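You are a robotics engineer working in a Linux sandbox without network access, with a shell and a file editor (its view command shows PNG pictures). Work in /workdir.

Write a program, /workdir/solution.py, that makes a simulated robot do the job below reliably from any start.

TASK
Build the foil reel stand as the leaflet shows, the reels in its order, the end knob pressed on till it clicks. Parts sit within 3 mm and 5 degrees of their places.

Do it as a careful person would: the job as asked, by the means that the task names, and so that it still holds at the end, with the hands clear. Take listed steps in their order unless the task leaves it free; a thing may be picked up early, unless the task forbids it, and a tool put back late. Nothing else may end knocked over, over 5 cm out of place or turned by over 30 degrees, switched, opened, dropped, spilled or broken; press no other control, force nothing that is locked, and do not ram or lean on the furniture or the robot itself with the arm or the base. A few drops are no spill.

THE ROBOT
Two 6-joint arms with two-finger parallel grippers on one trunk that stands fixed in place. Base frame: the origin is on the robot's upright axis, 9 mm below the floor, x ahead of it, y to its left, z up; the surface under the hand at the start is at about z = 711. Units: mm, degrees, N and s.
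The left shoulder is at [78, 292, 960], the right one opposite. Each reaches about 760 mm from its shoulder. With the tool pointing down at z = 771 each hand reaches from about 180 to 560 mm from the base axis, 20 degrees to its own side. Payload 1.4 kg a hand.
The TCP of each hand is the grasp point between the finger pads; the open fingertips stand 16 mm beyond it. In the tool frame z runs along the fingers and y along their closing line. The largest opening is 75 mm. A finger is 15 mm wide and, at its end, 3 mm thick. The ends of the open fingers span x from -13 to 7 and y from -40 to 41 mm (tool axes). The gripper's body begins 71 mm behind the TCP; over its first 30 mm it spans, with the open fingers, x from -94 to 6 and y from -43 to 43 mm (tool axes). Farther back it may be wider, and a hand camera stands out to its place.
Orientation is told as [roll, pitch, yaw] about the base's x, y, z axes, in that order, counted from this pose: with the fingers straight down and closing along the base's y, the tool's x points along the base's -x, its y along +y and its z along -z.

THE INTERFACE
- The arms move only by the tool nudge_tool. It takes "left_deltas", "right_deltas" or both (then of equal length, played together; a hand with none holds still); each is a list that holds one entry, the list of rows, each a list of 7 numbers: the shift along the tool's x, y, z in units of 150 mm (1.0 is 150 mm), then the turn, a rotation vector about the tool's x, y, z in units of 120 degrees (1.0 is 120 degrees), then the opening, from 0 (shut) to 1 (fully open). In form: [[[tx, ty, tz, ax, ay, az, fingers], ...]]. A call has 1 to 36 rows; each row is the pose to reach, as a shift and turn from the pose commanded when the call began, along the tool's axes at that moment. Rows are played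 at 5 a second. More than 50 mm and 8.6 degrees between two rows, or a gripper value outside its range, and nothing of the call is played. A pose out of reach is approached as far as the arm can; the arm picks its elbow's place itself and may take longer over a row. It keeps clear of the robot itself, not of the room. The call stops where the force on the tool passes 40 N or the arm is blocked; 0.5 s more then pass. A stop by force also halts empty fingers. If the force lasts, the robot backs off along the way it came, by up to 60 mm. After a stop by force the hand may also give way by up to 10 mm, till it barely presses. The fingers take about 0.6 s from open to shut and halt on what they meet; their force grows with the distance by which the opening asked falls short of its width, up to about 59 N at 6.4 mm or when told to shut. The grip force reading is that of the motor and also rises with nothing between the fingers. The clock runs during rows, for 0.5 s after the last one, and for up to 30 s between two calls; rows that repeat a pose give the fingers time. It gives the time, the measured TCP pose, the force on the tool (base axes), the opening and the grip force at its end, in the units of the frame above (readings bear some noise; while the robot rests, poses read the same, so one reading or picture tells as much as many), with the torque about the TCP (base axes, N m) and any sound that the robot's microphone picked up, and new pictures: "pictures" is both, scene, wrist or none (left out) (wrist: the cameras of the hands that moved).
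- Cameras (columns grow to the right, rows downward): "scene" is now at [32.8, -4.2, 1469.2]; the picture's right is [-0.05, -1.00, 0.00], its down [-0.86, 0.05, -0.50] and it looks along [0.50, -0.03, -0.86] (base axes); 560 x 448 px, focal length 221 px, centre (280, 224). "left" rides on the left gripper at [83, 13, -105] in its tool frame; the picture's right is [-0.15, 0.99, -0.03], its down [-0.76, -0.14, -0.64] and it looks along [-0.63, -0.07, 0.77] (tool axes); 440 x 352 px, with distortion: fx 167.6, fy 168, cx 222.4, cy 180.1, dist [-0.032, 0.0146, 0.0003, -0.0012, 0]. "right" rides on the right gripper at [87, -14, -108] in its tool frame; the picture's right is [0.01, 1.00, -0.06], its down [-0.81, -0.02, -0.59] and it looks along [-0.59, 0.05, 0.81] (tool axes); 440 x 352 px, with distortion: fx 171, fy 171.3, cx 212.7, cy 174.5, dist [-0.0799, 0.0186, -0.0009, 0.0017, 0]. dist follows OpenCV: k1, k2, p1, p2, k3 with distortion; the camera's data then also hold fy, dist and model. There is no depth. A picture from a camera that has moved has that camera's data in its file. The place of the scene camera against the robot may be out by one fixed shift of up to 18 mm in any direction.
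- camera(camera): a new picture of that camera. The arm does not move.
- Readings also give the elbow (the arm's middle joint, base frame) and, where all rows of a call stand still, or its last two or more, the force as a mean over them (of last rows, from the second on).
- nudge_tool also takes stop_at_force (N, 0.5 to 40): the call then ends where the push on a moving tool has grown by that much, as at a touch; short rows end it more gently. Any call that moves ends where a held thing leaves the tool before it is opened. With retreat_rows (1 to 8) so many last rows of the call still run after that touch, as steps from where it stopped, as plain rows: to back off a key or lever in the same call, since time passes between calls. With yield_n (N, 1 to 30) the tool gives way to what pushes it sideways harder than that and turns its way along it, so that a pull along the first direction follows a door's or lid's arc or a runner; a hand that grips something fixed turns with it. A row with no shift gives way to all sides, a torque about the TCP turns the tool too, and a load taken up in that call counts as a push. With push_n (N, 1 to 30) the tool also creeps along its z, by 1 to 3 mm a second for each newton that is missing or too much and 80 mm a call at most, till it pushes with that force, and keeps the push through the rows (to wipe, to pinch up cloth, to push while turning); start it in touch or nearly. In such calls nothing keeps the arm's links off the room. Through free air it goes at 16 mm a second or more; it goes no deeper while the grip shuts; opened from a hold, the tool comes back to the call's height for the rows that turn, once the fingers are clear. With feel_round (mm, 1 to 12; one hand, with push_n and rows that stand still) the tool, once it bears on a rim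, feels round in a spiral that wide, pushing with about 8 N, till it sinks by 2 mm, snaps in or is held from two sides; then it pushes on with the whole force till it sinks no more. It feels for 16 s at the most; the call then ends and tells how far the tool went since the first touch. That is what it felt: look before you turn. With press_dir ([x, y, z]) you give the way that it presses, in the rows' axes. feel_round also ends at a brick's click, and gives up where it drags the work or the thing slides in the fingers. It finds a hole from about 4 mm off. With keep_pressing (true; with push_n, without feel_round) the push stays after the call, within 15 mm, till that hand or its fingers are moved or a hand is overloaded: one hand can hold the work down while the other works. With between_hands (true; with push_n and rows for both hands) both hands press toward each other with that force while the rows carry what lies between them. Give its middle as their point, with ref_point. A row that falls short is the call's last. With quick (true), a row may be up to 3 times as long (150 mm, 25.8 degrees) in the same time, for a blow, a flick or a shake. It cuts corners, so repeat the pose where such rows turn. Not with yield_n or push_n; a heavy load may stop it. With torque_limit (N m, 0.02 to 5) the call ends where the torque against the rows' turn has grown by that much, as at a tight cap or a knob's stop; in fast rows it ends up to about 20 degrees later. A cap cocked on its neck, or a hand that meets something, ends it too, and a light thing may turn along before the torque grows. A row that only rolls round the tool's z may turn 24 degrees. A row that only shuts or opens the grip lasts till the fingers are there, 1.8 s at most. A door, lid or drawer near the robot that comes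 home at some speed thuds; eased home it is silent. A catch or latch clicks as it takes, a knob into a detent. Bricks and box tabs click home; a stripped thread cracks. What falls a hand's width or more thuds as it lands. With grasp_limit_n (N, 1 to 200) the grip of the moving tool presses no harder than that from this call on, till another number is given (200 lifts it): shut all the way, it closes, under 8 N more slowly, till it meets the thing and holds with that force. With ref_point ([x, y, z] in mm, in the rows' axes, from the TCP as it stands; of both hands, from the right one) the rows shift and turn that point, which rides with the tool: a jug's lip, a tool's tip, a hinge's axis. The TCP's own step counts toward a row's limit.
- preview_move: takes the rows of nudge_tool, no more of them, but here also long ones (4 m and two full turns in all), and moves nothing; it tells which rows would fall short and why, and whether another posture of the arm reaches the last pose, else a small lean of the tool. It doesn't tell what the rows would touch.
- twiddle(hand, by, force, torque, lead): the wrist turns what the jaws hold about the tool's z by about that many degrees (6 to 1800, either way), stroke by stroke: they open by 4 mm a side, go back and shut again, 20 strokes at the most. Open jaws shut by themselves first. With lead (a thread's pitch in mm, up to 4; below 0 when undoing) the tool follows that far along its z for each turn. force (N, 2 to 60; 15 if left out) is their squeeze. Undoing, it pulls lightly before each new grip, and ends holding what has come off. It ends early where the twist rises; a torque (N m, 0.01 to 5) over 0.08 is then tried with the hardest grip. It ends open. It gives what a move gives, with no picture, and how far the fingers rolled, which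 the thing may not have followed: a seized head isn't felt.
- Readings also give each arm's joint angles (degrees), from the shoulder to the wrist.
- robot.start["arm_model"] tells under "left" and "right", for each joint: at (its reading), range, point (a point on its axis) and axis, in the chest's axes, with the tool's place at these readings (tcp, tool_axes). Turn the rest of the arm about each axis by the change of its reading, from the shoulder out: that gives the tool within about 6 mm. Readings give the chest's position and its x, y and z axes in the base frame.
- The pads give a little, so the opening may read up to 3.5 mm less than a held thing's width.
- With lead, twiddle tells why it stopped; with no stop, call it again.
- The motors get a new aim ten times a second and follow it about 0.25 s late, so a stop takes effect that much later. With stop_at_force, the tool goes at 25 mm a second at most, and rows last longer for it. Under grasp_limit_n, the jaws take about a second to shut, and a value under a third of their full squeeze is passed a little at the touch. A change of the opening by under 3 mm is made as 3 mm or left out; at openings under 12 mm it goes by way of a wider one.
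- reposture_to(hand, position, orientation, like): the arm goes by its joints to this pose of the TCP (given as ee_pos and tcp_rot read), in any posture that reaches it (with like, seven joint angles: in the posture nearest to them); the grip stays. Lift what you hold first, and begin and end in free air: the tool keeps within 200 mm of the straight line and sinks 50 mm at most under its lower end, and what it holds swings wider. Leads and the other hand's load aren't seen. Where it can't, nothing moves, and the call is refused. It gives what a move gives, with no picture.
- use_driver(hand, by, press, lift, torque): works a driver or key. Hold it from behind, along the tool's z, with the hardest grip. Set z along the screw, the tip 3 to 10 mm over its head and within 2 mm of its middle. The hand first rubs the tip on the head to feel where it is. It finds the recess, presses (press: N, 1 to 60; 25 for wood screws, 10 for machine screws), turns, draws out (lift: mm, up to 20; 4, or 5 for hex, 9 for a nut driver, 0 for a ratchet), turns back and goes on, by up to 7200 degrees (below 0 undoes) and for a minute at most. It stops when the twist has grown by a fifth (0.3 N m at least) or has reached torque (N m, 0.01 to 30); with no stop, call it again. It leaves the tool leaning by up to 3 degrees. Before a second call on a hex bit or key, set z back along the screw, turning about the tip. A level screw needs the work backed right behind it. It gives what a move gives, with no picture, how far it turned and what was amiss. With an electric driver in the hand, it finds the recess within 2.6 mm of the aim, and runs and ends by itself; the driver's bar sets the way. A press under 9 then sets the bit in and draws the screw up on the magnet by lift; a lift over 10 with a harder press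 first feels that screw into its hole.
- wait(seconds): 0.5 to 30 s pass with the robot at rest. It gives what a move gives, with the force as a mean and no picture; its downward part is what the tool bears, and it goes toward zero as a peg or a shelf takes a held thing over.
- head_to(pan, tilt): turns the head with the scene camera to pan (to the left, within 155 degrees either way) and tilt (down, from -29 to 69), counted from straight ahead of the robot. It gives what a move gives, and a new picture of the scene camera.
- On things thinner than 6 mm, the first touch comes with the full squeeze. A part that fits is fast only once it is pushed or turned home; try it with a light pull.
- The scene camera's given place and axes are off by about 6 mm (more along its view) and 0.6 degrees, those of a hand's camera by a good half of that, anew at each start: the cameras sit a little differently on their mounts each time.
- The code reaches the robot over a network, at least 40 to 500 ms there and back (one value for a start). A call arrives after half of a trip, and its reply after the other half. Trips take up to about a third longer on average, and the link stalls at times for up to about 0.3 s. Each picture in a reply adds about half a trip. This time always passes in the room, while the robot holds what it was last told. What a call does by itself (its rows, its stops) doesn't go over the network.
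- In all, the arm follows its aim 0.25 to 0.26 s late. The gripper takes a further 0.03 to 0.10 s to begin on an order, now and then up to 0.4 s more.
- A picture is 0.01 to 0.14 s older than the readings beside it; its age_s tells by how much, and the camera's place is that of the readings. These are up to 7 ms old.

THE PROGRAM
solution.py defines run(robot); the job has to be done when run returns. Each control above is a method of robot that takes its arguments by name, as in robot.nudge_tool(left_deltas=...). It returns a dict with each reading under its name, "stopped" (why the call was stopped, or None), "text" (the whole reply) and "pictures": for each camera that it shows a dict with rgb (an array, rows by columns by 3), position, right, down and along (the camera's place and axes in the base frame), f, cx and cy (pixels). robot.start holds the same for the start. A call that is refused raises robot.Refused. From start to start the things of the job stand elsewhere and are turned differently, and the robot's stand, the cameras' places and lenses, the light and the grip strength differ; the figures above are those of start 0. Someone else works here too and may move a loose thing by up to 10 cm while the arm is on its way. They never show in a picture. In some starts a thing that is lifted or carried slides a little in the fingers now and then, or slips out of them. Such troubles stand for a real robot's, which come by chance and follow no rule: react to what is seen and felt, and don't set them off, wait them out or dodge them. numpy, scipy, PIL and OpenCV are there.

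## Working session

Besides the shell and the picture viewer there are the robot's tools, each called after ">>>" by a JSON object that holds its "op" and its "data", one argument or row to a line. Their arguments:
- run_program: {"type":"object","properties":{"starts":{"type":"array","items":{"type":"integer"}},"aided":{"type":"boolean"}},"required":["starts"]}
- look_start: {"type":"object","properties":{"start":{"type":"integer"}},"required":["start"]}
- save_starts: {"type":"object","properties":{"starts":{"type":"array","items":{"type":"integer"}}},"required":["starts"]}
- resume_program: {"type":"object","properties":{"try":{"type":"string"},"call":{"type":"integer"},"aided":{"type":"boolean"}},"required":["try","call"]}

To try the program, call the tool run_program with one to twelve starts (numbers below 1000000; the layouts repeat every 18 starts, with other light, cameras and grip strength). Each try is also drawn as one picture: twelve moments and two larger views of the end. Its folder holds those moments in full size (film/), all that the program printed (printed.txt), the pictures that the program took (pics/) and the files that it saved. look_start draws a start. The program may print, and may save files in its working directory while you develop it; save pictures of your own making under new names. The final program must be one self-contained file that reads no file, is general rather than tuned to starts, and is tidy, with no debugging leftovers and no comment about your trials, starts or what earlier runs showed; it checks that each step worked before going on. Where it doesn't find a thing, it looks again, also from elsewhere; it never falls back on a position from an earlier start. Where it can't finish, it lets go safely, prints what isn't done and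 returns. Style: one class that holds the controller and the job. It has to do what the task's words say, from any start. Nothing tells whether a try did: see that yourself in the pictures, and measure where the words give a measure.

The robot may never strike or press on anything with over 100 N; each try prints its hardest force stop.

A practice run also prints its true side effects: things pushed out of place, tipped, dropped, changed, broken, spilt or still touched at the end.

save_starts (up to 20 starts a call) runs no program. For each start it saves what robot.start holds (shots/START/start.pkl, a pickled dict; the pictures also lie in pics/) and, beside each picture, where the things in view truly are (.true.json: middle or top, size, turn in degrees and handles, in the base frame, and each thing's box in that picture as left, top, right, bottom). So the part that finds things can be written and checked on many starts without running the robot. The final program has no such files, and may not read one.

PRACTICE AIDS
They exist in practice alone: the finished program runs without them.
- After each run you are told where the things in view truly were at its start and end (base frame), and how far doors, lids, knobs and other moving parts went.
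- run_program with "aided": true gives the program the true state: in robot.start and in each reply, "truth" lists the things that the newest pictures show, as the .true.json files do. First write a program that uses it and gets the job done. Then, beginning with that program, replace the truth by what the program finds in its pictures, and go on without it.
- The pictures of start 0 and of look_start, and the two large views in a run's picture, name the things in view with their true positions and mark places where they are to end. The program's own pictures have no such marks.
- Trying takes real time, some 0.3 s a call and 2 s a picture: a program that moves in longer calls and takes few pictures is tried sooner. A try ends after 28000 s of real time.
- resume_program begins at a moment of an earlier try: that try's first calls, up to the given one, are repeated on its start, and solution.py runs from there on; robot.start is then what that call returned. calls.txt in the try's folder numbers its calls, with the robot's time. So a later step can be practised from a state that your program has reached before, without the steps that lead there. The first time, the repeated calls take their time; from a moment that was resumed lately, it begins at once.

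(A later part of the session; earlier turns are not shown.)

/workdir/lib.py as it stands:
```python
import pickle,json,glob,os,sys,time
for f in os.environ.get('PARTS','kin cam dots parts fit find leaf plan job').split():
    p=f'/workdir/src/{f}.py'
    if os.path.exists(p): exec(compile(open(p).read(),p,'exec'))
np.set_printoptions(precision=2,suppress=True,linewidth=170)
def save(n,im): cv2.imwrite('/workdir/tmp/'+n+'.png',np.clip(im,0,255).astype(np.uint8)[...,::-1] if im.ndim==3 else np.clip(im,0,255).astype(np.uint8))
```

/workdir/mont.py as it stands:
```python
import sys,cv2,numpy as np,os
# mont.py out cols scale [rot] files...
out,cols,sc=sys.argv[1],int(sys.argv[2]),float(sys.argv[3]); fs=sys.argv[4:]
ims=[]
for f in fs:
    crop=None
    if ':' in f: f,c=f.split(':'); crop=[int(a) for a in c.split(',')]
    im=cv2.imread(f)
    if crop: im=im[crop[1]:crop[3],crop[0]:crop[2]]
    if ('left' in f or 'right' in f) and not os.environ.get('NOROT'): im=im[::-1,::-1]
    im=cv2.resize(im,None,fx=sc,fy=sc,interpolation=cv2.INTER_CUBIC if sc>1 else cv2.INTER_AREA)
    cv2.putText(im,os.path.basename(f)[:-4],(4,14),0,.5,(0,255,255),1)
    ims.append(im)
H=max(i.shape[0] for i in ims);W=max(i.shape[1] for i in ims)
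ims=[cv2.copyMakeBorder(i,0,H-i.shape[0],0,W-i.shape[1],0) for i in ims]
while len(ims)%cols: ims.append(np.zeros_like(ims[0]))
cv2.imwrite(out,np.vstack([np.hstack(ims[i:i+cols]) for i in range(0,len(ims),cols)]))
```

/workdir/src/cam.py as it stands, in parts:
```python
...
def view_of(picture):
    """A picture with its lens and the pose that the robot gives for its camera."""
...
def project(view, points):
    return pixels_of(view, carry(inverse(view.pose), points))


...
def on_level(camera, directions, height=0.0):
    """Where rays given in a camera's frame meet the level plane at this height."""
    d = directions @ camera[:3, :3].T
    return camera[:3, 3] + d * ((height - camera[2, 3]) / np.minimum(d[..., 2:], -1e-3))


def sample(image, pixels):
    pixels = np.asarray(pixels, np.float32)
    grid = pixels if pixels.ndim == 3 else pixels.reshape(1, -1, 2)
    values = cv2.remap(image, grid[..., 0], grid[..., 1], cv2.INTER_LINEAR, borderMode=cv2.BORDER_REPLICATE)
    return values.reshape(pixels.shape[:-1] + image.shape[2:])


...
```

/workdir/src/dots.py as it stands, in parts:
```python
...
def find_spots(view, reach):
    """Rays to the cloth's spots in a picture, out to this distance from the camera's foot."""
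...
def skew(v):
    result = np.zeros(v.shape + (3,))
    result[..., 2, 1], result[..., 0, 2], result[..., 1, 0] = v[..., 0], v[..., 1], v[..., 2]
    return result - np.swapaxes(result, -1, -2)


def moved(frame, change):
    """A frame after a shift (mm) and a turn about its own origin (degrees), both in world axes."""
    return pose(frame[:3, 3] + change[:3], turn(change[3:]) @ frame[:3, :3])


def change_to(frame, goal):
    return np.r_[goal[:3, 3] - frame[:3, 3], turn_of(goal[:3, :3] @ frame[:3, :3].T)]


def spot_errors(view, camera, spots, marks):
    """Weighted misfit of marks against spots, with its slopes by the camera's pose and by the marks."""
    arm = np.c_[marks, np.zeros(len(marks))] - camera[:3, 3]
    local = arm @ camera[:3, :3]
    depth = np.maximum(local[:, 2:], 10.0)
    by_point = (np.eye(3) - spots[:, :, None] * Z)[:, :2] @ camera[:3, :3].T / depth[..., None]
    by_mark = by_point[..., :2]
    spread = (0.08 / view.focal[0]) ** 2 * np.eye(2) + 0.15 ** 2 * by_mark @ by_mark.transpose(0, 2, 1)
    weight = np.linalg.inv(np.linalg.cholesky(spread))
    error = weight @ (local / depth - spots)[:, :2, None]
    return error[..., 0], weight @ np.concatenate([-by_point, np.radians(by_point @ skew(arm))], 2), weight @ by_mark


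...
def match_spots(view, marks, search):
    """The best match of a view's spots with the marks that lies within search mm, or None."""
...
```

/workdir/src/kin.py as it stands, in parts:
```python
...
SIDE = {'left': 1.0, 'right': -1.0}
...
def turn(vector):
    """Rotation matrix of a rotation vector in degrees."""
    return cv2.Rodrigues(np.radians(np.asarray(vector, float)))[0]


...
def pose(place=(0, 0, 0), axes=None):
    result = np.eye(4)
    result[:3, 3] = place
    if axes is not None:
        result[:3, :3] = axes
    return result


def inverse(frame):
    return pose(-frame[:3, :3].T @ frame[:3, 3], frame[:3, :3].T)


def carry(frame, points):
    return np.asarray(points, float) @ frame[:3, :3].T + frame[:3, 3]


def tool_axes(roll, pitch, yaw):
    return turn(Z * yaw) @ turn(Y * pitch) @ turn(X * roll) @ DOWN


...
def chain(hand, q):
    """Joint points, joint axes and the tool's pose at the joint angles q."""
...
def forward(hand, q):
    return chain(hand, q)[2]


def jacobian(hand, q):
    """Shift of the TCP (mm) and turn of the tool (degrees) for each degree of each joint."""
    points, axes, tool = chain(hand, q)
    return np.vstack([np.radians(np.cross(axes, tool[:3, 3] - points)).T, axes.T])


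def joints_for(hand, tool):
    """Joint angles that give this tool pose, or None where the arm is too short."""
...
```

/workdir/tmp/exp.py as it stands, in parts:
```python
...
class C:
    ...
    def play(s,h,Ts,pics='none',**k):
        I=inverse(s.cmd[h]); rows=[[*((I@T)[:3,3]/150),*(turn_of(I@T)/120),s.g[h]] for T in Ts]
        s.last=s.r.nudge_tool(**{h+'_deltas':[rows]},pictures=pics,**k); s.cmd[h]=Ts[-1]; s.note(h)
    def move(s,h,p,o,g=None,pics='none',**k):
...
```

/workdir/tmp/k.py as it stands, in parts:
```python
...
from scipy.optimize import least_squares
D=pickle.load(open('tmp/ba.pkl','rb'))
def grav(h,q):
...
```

```bash
cd /workdir; sed -i 's/by_point = (np.eye(3) - spots\[:, :, None\] \* Z)/by_point = (np.eye(3) - (local \/ depth)[:, :, None] * Z)/' src/dots.py
cat >> src/dots.py <<'EOF'

# How an arm truly stands differs from its readings. The errors, six numbers each: joint offsets,
# sag for each N m, play, the arm's mount, the camera's mount, and what is left near the present posture.
ERROR_MEAN = np.r_[np.zeros(6), 0.04, 0.04, 0.04, 0.58, 0.58, 0.5, 0.19, 0.07, 0.03, 0.11, 0.14, 0.1,
                   0, 0, 0, 0, -0.6, 0, np.zeros(12)]
ERROR_SPREAD = np.r_[1.5, 0.5, 0.7, 2.2, 2.2, 2.5, 0.01, 0.02, 0.05, 0.12, 0.2, 0.01, np.full(6, 0.025),
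                     1.5, 1.5, 1.5, 0.25, 0.6, 0.25, 0.7, 0.5, 0.7, 0.22, 0.22, 0.22, 0.06, 0.05, 0.05, 0.1, 0.1, 0.1]
VIEW_SPREAD = np.array([0.25, 0.25, 0.25, 0.05, 0.05, 0.05])


def lever(arm):
    """Carries a shift and turn over to a point that lies this far off."""
    result = np.eye(6)
    result[:3, 3:] = -np.radians(skew(np.asarray(arm, float)))
    return result


def true_poses(state, errors):
    """Tool and camera poses over the table for an arm's readings, and the camera's slope by the errors."""
    points, axes, tool = chain(state.hand, state.q)
    masses = ((1, points[1:3].mean(0), 1.5), (2, points[2:4].mean(0), 1.0), (3, points[4], 0.45), (5, points[5] + tool[:3, 2] * 60, 0.9))
    load = state.load + sum(-0.00981 * mass * np.cross(axes, at - points)[:, 2] * (np.arange(6) <= last) for last, at, mass in masses)
    q = state.q + errors[:6] + errors[6:12] * load - errors[12:18] * state.slack + errors[30:]
    mount = pose(points[0])
    tool = moved(mount, errors[18:24]) @ inverse(mount) @ forward(state.hand, q)
    camera = tool @ moved(state.eye, errors[24:30])
    by_joint = lever(camera[:3, 3] - tool[:3, 3]) @ jacobian(state.hand, q)
    slope = np.hstack([by_joint, by_joint * load, -by_joint * state.slack, lever(camera[:3, 3] - points[0] - errors[18:21]),
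                       np.kron(np.eye(2), tool[:3, :3]), by_joint])
    return tool, camera, slope


def survey_fit(scene, views, marks, table):
    """Fits the marks, the cameras' poses and both arms' errors to a scene view and some hand views."""
    views = [scene] + views
    first = {'left': 0, 'right': 36}
    errors = np.tile(ERROR_MEAN, 2)
    errors[[20, 56]] = -table
    expected, spread = errors.copy(), np.diag(np.tile(ERROR_SPREAD, 2) ** 2)
    spread[np.ix_([20, 56], [20, 56])] += 20.0 ** 2
    given = moved(scene.given, np.r_[0, 0, -table, 0, 0, 0])
    count = 72 + 6 * len(views)
    for _ in range(6):
        firmness, pull = np.eye(count + marks.size) * 1e-6, np.zeros(count + marks.size)
        firmness[:72, :72] = np.linalg.inv(spread)
        pull[:72] = firmness[:72, :72] @ (errors - expected)
        for k, view in enumerate(views):
            own = 72 + 6 * k + np.arange(6)
            error, by_pose, by_mark = spot_errors(view, view.pose, view.spots[view.match.spots], marks[view.match.marks])
            trust, slope = 1 / (1 + (error ** 2).sum(1) / 4), np.concatenate([by_pose, by_mark], 2)
            index = np.c_[np.tile(own, (len(error), 1)), count + 2 * view.match.marks[:, None] + [0, 1]]
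            np.add.at(firmness, (index[:, :, None], index[:, None]), np.einsum('n,nij,nik->njk', trust, slope, slope))
            np.add.at(pull, index, np.einsum('n,nij,ni->nj', trust, slope, error))
            if view is scene:
                index, slope, error = own, np.eye(6), change_to(given, view.pose)
                weight = np.diag(1 / np.array([12, 12, 20, 0.5, 0.5, 0.5]) ** 2)
            else:
                arm = first[view.state.hand] + np.arange(36)
                _, camera, by_error = true_poses(view.state, errors[arm])
                index, slope, error = np.r_[own, arm[:30]], np.c_[np.eye(6), -by_error[:, :30]], change_to(camera, view.pose)
                local = by_error[:, 30:] * ERROR_SPREAD[30:]
                weight = np.linalg.inv(local @ local.T + np.diag(VIEW_SPREAD ** 2))
            firmness[np.ix_(index, index)] += slope.T @ weight @ slope
            pull[index] += slope.T @ weight @ error
        step = -np.linalg.solve(firmness, pull)
        errors, marks = errors + step[:72], marks + step[count:].reshape(-1, 2)
        for k, view in enumerate(views):
            view.pose = moved(view.pose, step[72 + 6 * k:78 + 6 * k])
    doubt = np.linalg.inv(firmness[:count, :count])
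    return marks, {hand: (errors[k:k + 36], doubt[k:k + 36, k:k + 36]) for hand, k in first.items()}


def read_joints(hand, reply):
    """The best estimate of the joint angles from a reply's angles and tool pose."""
    q = np.delete(np.array(reply[hand + '_joint angles'], float), 2)
    weight = 1 / np.array([0.1, 0.1, 0.1, 0.06, 0.06, 0.06])
    slope = jacobian(hand, q) * weight[:, None]
    error = weight * change_to(forward(hand, q), read_pose(hand, reply))
    return q + np.linalg.solve(slope.T @ slope + np.eye(6) / 0.05 ** 2, slope.T @ error)


def read_pose(hand, reply):
    return pose(reply[hand + '_ee_pos'], tool_axes(*reply[hand + '_tcp_rot']))

EOF
cat > tmp/ba.py <<'EOF'
from lib import *
def load(paths,eyes=2.2):
    L=sum([pickle.load(open(p+'/log.pkl','rb')) for p in paths],[])
    truth={}
    for d in L:
        for t in d.get('truth',[]): truth.setdefault(t['name'],t)
    H=703
    d=[d for d in L if 'scene' in d.get('pictures',{}) and d['time']>0][0]
    v=view_of(d['pictures']['scene']); v.pose[2,3]-=H; v.d=d
    v.spots=find_spots(v,900); marks=on_level(v.pose,v.spots)[:,:2]; v.match=SimpleNamespace(spots=np.arange(len(marks)),marks=np.arange(len(marks)))
    V=[]; E={h:[] for h in SIDE}
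    for d in L:
      for h in SIDE:
        if h not in d.get('pictures',{}): continue
        w=view_of(d['pictures'][h]); w.pose[2,3]-=H; w.d=d
        w.spots=find_spots(w,380); m=match_spots(w,marks,70)
        if m is None or m.share<.6: print('none',m and (m.share,m.score)); continue
        w.pose=m.pose; w.spots=find_spots(w,380); w.match=match_spots(w,marks,8); w.pose=w.match.pose
        q=read_joints(h,d); c=d.get('cmd'); qc=joints_for(h,c[h]) if c else q
        w.state=SimpleNamespace(hand=h,q=q,load=0,slack=np.clip(((q if qc is None else qc)-q)/.3,-1,1),eye=inverse(read_pose(h,d))@w.given); w.gap=d[h+'_finger_gap']
        E[h].append(w.state.eye)
        V.append(w)
    for w in V: e=E[w.state.hand]; w.state.eye=moved(e[0],np.mean([change_to(e[0],x) for x in e],0))
    ERROR_SPREAD[24:27]=eyes
    marks,arms=survey_fit(v,V[:26],marks,H)
    for w in V[26:]: w.match=match_spots(w,marks,30); w.pose=w.match.pose
    print(paths,len(marks),truth['reel stand base']['foot_top_z'][0],change_to(v.given,v.pose))
    for h in SIDE: print('  ',arms[h][0][:6],arms[h][0][18:30])
    for w in [v]+V: w.d={k:x for k,x in w.d.items() if k!='pictures'}; w.rgb=w.rgb.astype(np.uint8)
    return v,V,marks,arms,truth
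if __name__=='__main__':
    D={s:load([f'runs/005_start{s}']+(['runs/004_start17','runs/003_start17','runs/006_start17'] if s==17 else [])) for s in (0,1,3,5,12,17)}
    pickle.dump(D,open('tmp/ba.pkl','wb'))
EOF
time ./py tmp/ba.py; P=runs/004_start17/pics; python3 mont.py tmp/a.png 3 4 $P/009_right.png:160,90,320,250 $P/008_right.png:110,60,270,200 $P/015_right.png:130,90,290,240 $P/024_right.png:0,40,160,150 $P/026_right.png:170,100,300,210 $P/030_right.png:160,90,300,230
```

```text
['runs/005_start0'] 262 711.0 [ -20.41   13.53 -713.38   -0.24    0.52    0.51]
   [0.56 0.12 0.14 2.01 2.38 1.88] [   0.55   -2.38 -713.26    0.12   -0.82   -0.01   -1.6     2.26    7.63   -0.08   -0.13   -0.06]
   [ 0.11  0.22  0.03  1.66  0.36 -2.11] [  -0.23    2.17 -712.65    0.07   -0.84    0.      0.1     2.14   -3.05   -0.05   -0.3    -0.07]
['runs/005_start1'] 358 711.0 [  18.81  -11.53 -725.62    0.05   -0.07    0.83]
   [-2.18  0.24  0.15  0.01 -2.86  0.8 ] [   0.89    1.1  -711.93    0.22   -0.98    0.06   -3.48    0.41    3.07    0.04    0.18   -0.02]
   [ 0.98 -0.26 -0.31 -3.3  -0.03 -0.34] [  -1.18   -0.92 -711.35    0.04   -0.34    0.03   -0.03    1.22    4.19   -0.18    0.13   -0.03]
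['runs/005_start3'] 319 701.0 [   7.87    6.69 -705.34   -0.02   -0.06    0.08]
   [ 0.    0.2  -0.22 -1.43 -0.71 -4.74] [  -0.09   -0.23 -702.76    0.04   -1.      0.      1.58   -0.78   -1.72    0.17   -0.37    0.06]
   [-0.99  0.38 -0.4  -0.56 -2.52 -0.65] [  -0.03    0.13 -703.03    0.12   -0.98   -0.03   -1.45   -1.33    2.57   -0.06   -0.2     0.02]
['runs/005_start5'] 205 698.0 [  -9.22   -3.69 -708.47   -0.19   -0.37   -1.09]
   [ 0.91  0.16 -0.22 -1.25  0.19 -2.04] [  -1.07   -0.12 -700.7     0.07   -1.05   -0.03   -0.42   -0.89   -1.81    0.13   -0.16    0.03]
   [-1.29 -0.01  0.16  1.47 -1.03  1.79] [   1.22    0.18 -701.3     0.     -0.9    -0.03    5.47   -5.03   -2.91   -0.41    0.29    0.12]
['runs/005_start12'] 276 706.0 [  -7.74   -0.93 -717.52    0.06    0.39   -0.4 ]
   [ 0.61  0.03  0.06  0.06  1.42 -1.39] [  -0.35    0.35 -707.51   -0.1    -0.65   -0.02    4.49   -0.3    -1.6     0.19    0.15    0.02]
   [-0.01  0.16  0.09  0.35 -0.26  3.19] [   0.47   -0.34 -707.93   -0.04   -0.91   -0.     -1.06   -1.63    2.53   -0.05   -0.15    0.06]
['runs/005_start17', 'runs/004_start17', 'runs/003_start17', 'runs/006_start17'] 359 693.0 [  -9.17    9.83 -703.32    0.25    0.7    -1.59]
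   [ 2.12 -0.11 -0.34 -0.5   1.98 -0.32] [  -1.66   -0.68 -694.57   -0.15   -0.55   -0.06   -1.26   -0.34   -2.43    0.03   -0.3     0.01]
   [-1.34  0.15  0.23  3.76  1.03  1.6 ] [   1.8     0.53 -696.1    -0.11   -0.94   -0.04    6.11   -0.12   -1.61    0.07    0.2     0.01]
real	0m29.833s
user	0m27.553s
sys	0m2.707s
```

View /workdir/tmp/a.png

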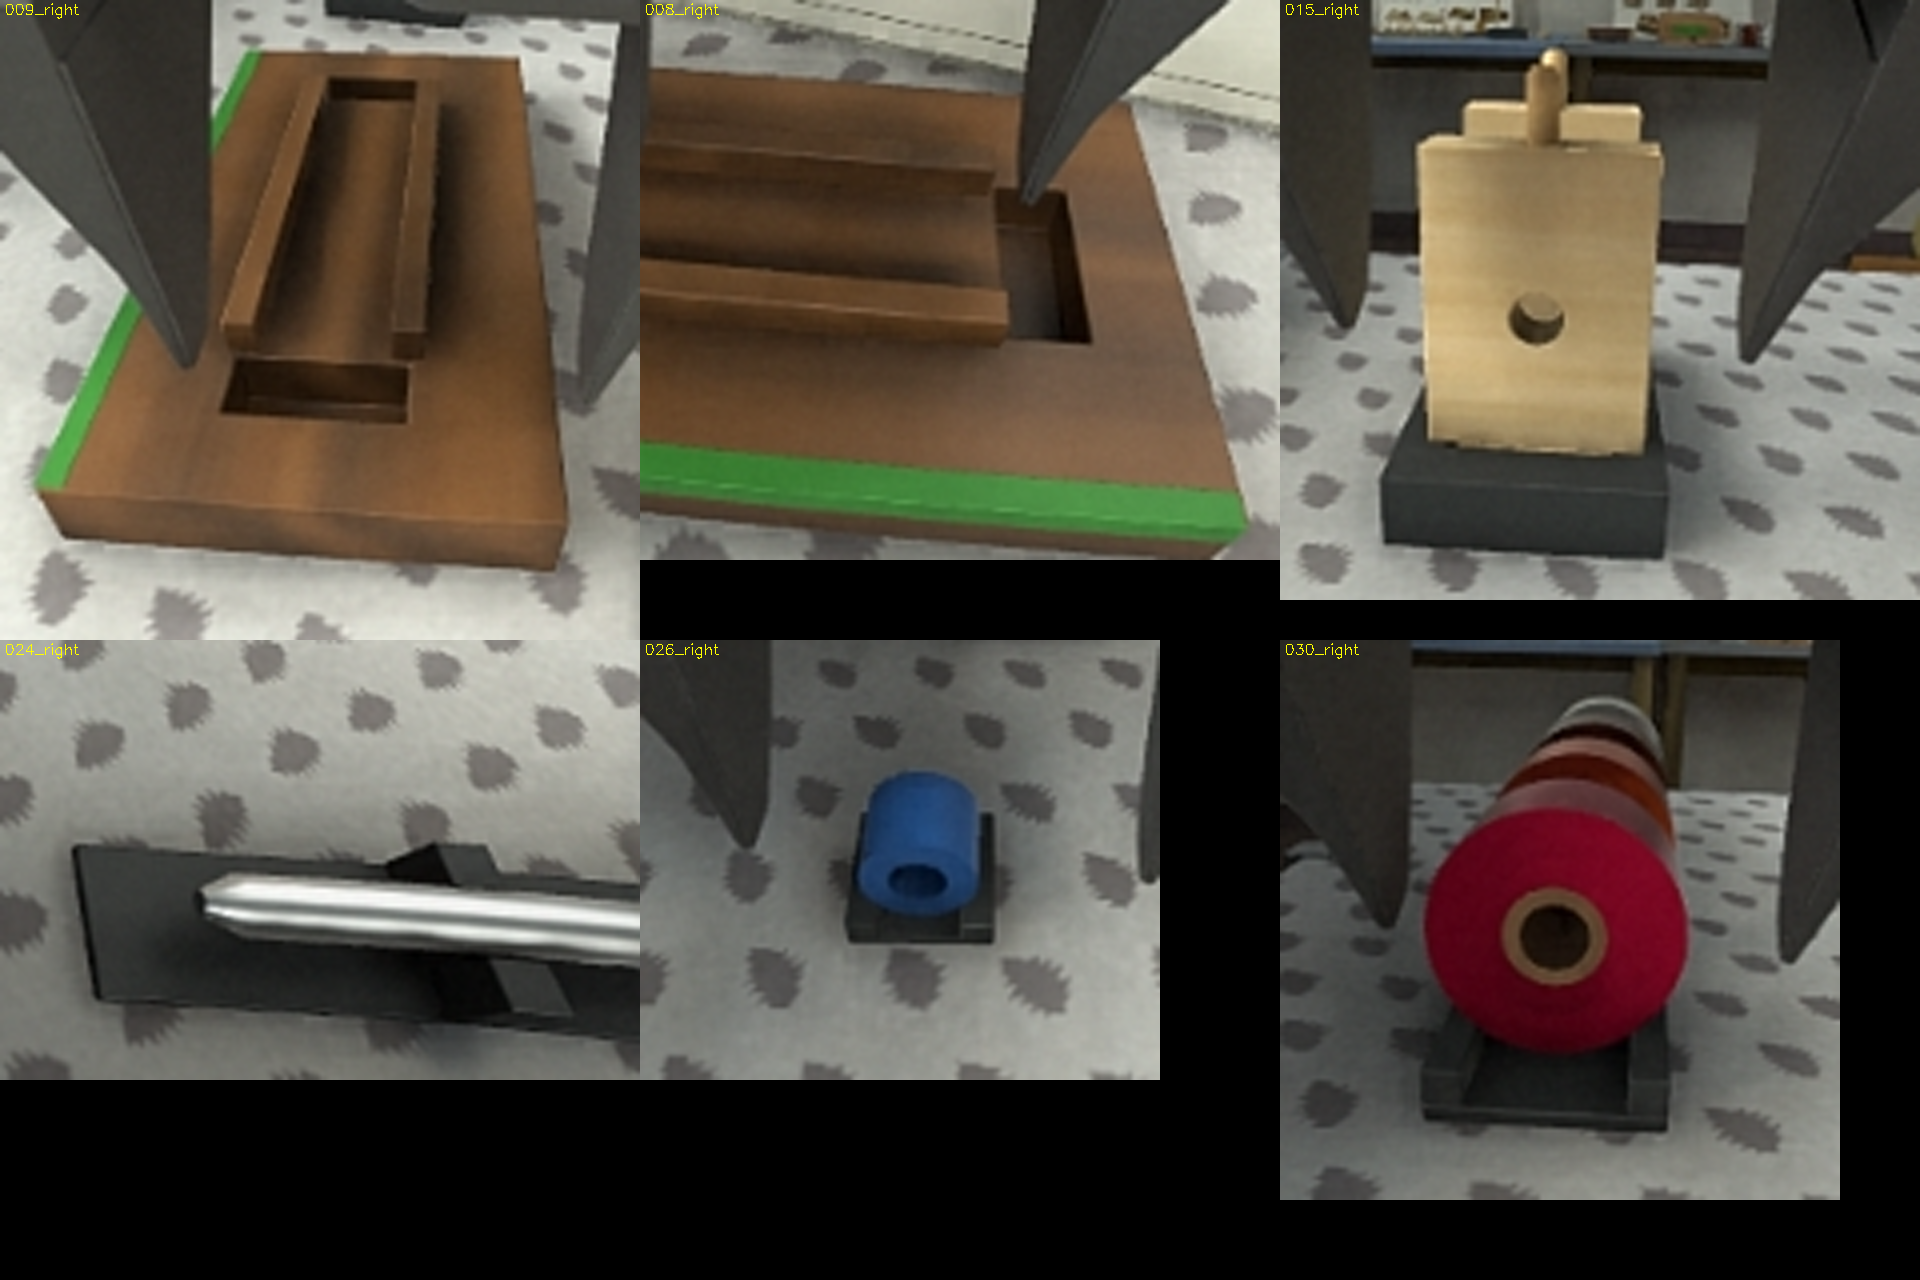

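```bash
cd /workdir; cat >> lib.py <<'EOF'
def ortho(v,F,a,b,ra,rb,off=(0,0,0),sc=4,grid=10):
    A,B=np.meshgrid(np.arange(ra[0],ra[1],1/sc),np.arange(rb[0],rb[1],1/sc))
    P=carry(F,A[...,None]*a+B[...,None]*b+np.array(off)); im=np.ascontiguousarray(np.clip(sample(v.rgb.astype(np.float32),project(v,P))*1.4,0,255).astype(np.uint8))
    for x in range(int(np.ceil(ra[0]/grid))*grid,ra[1],grid):
        for y in range(int(np.ceil(rb[0]/grid))*grid,rb[1],grid): cv2.circle(im,(int((x-ra[0])*sc),int((y-rb[0])*sc)),2 if x%50==0 and y%50==0 else 1,(255,0,0) if x==0 or y==0 else (0,255,255),-1)
    return im
def tile(ims,cols):
    H=max(i.shape[0] for i in ims);W=max(i.shape[1] for i in ims)
    ims=[cv2.copyMakeBorder(i,0,H-i.shape[0],0,W-i.shape[1],0) for i in ims]
    while len(ims)%cols: ims.append(np.zeros_like(ims[0]))
    return np.vstack([np.hstack(ims[i:i+cols]) for i in range(0,len(ims),cols)])
EOF
cat > tmp/k.py <<'EOF'
from lib import *
D=pickle.load(open('tmp/ba.pkl','rb'))
sc,V,marks,arms,truth=D[17]
def tool(w): return w.pose@inverse(moved(w.state.eye,arms[w.state.hand][0][24:30]))
l,r=[w for w in V[60:] if abs(w.d['time']-25.5)<.01]
F=tool(l)
ims=[ortho(r,F,X,Z,(-110,30),(-130,25),(0,-42,0)),ortho(r,tool(r),Y,Z,(-75,75),(-130,25),(6,0,0))]
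w=V[2]; ims.append(ortho(w,tool(w),Y,Z,(-75,75),(-130,25),(6,0,0)))
ims+=[ortho(V[3],tool(V[3]),X,Z,(-110,30),(-90,25),(0,37.5*s,0)) for s in (1,-1)]
ims+=[ortho(V[2],tool(V[2]),X,Z,(-110,30),(-90,25),(0,-37.5,0))]
save('a',tile(ims,3))
for s in range(18):
    d=pickle.load(open(f'shots/{s}/start.pkl','rb'))
    print(*[(lambda e:np.r_[e[:3,3],np.degrees(np.arctan2(-e[0,2],e[2,2])),d['pictures'][h]['f']].round())(inverse(read_pose(h,d))@view_of(d['pictures'][h]).given) for h in SIDE],d['pictures']['scene']['f'],d['head pan, tilt'],np.round(d['left_ee_pos']),np.round(d['right_ee_pos']))
EOF
./py tmp/k.py
```

```text
[  83.   14. -106.   40.  168.] [  85.  -13. -108.   36.  171.] 221.0 [-3.0, 59.7] [366. 148. 930.] [ 311. -128.  992.]
[  79.   11. -109.   39.  166.] [  81.   -3. -109.   41.  157.] 257.3 [-21.0, 63.6] [276.  10. 978.] [ 299. -260.  991.]
[  80.   15. -105.   42.  165.] [  78.  -11. -108.   33.  182.] 255.8 [-2.6, 60.9] [299. 149. 999.] [265. -68. 974.]
[  83.   13. -109.   37.  178.] [  77.   -6. -108.   41.  164.] 233.9 [10.5, 60.6] [ 304.  346. 1001.] [274. -16. 943.]
[  86.    5. -110.   36.  192.] [  81.  -11. -108.   39.  191.] 252.0 [-17.5, 61.7] [330.  76. 928.] [ 363. -313.  949.]
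[  84.    3. -106.   42.  212.] [  80.   -2. -108.   41.  163.] 211.8 [-3.1, 57.5] [335. 510. 919.] [ 344. -194.  960.]
[  84.    3. -108.   33.  202.] [  86.   -6. -107.   41.  183.] 227.9 [-14.0, 58.4] [ 310.  134. 1004.] [ 292. -164. 1000.]
[  83.   11. -107.   41.  153.] [  76.   -8. -107.   36.  182.] 213.8 [16.7, 52.0] [ 318.  237. 1001.] [ 383. -431.  920.]
[  80.    3. -107.   32.  193.] [  82.  -12. -108.   37.  192.] 232.9 [-6.9, 57.8] [286. 417. 962.] [ 283. -178. 1008.]
[  85.   10. -106.   33.  183.] [  81.   -8. -110.   38.  182.] 240.5 [-6.2, 61.7] [322. 233. 997.] [316. -93. 931.]
[  78.   14. -106.   35.  176.] [  78.   -4. -106.   38.  193.] 221.4 [-1.3, 57.1] [371. 249. 944.] [ 263.  -59. 1004.]
[  82.    3. -108.   33.  219.] [  79.  -12. -111.   35.  162.] 235.2 [24.5, 66.7] [285. 278. 999.] [ 397. -384.  917.]
[  79.    7. -106.   33.  188.] [  82.  -10. -109.   39.  154.] 220.7 [-34.7, 64.6] [303. 387. 980.] [ 383. -287.  927.]
[  88.    7. -110.   33.  175.] [  84.  -12. -110.   37.  169.] 280.1 [-15.7, 56.8] [256. 467. 974.] [320. -88. 932.]
[  85.   11. -106.   40.  183.] [  75.   -8. -104.   38.  162.] 210.4 [-17.8, 61.4] [317.  98. 962.] [ 308. -127.  966.]
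[  82.    7. -109.   34.  169.] [  76.  -10. -106.   40.  208.] 288.6 [-11.9, 60.7] [ 264.  462. 1000.] [ 304. -134.  961.]
[  80.    4. -109.   41.  183.] [  78.   -2. -108.   36.  220.] 218.6 [-22.9, 52.8] [282. 427. 971.] [ 353. -177.  925.]
[  80.   10. -106.   42.  178.] [  81.   -9. -107.   41.  192.] 271.7 [-4.1, 63.2] [352. 188. 958.] [ 312. -108.  982.]
```

View /workdir/tmp/a.png

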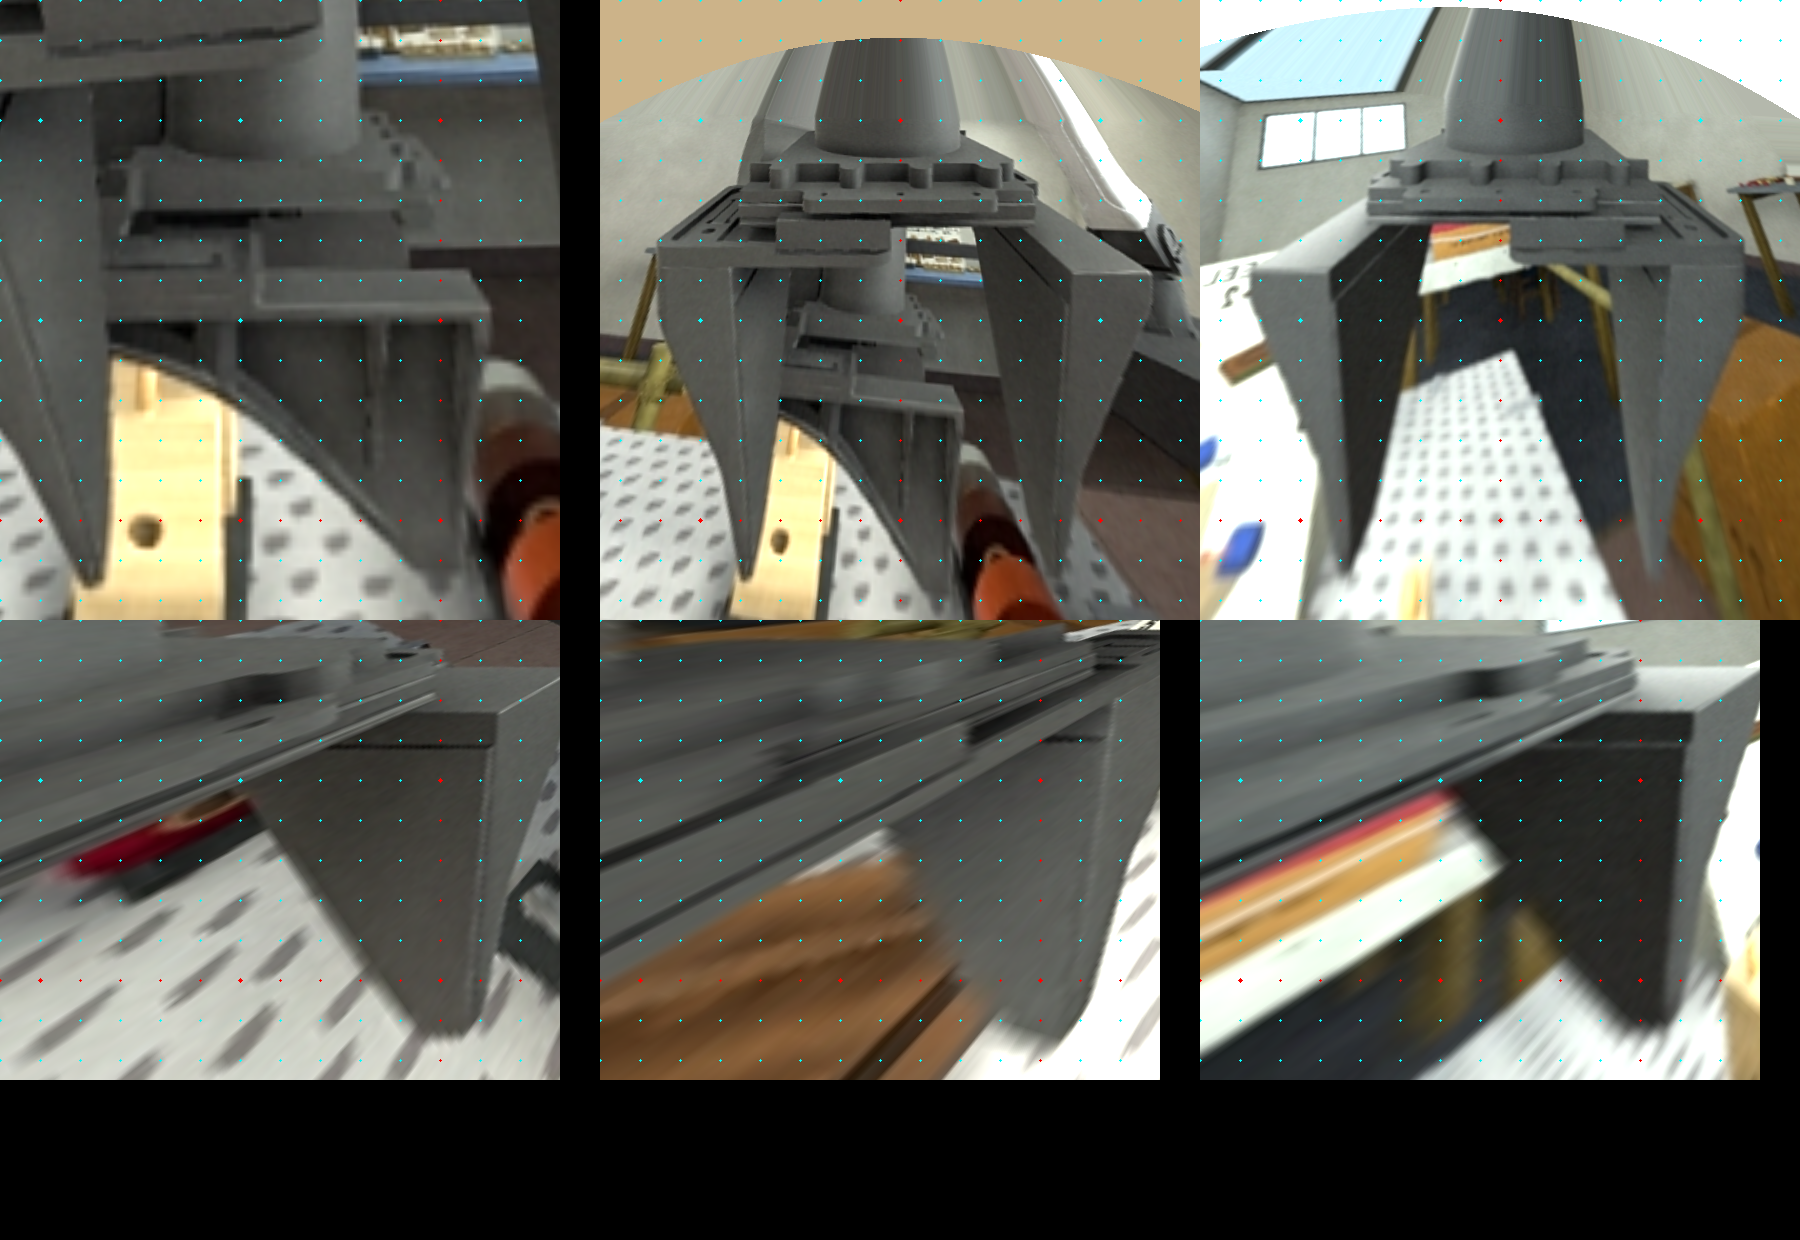

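```bash
cd /workdir; cat > tmp/k.py <<'EOF'
from lib import *
D=pickle.load(open('tmp/ba.pkl','rb'))
sc,V,marks,arms,truth=D[17]
W=[w for w in V[26:] if w.state.hand=='right'][1:20]
s=.957
def fr(x,y,z,yaw): F=pose((x,y,z),turn(Z*yaw)*s); return F
B=fr(499,-58,0,-80); ims=[ortho(W[1],B,X,-Y,(-120,120),(-65,65),(0,0,20)),ortho(W[2],B,X,-Y,(-120,120),(-65,65),(0,0,20))]
S=fr(285,-280,20,-90); ims+=[ortho(W[10],S,X,-Y,(-130,110),(-30,30)),ortho(W[10],S,X,-Y,(-130,110),(-30,30),(0,0,-17))]
im=np.vstack([np.hstack(ims[:2]),np.hstack(ims[2:])])
C=fr(468,136,0,-90); ims=[ortho(W[6],C,Y,-Z,(-45,45),(-125,10),(8,0,0)),ortho(W[15],fr(312,56,0,-90),Y,-Z,(-45,45),(-125,10),(15,0,0)),ortho(W[14],fr(283,-77,0,-90),Y,-Z,(-45,45),(-125,10),(11,0,0)),ortho(W[3],B,Y,-Z,(-60,60),(-125,10),(105,0,0)),ortho(W[3],B,Y,-Z,(-45,45),(-125,10),(62,0,0))]
save('a',np.vstack([im,np.hstack(ims)]))
EOF
./py tmp/k.py
```

```text
(no output)
```

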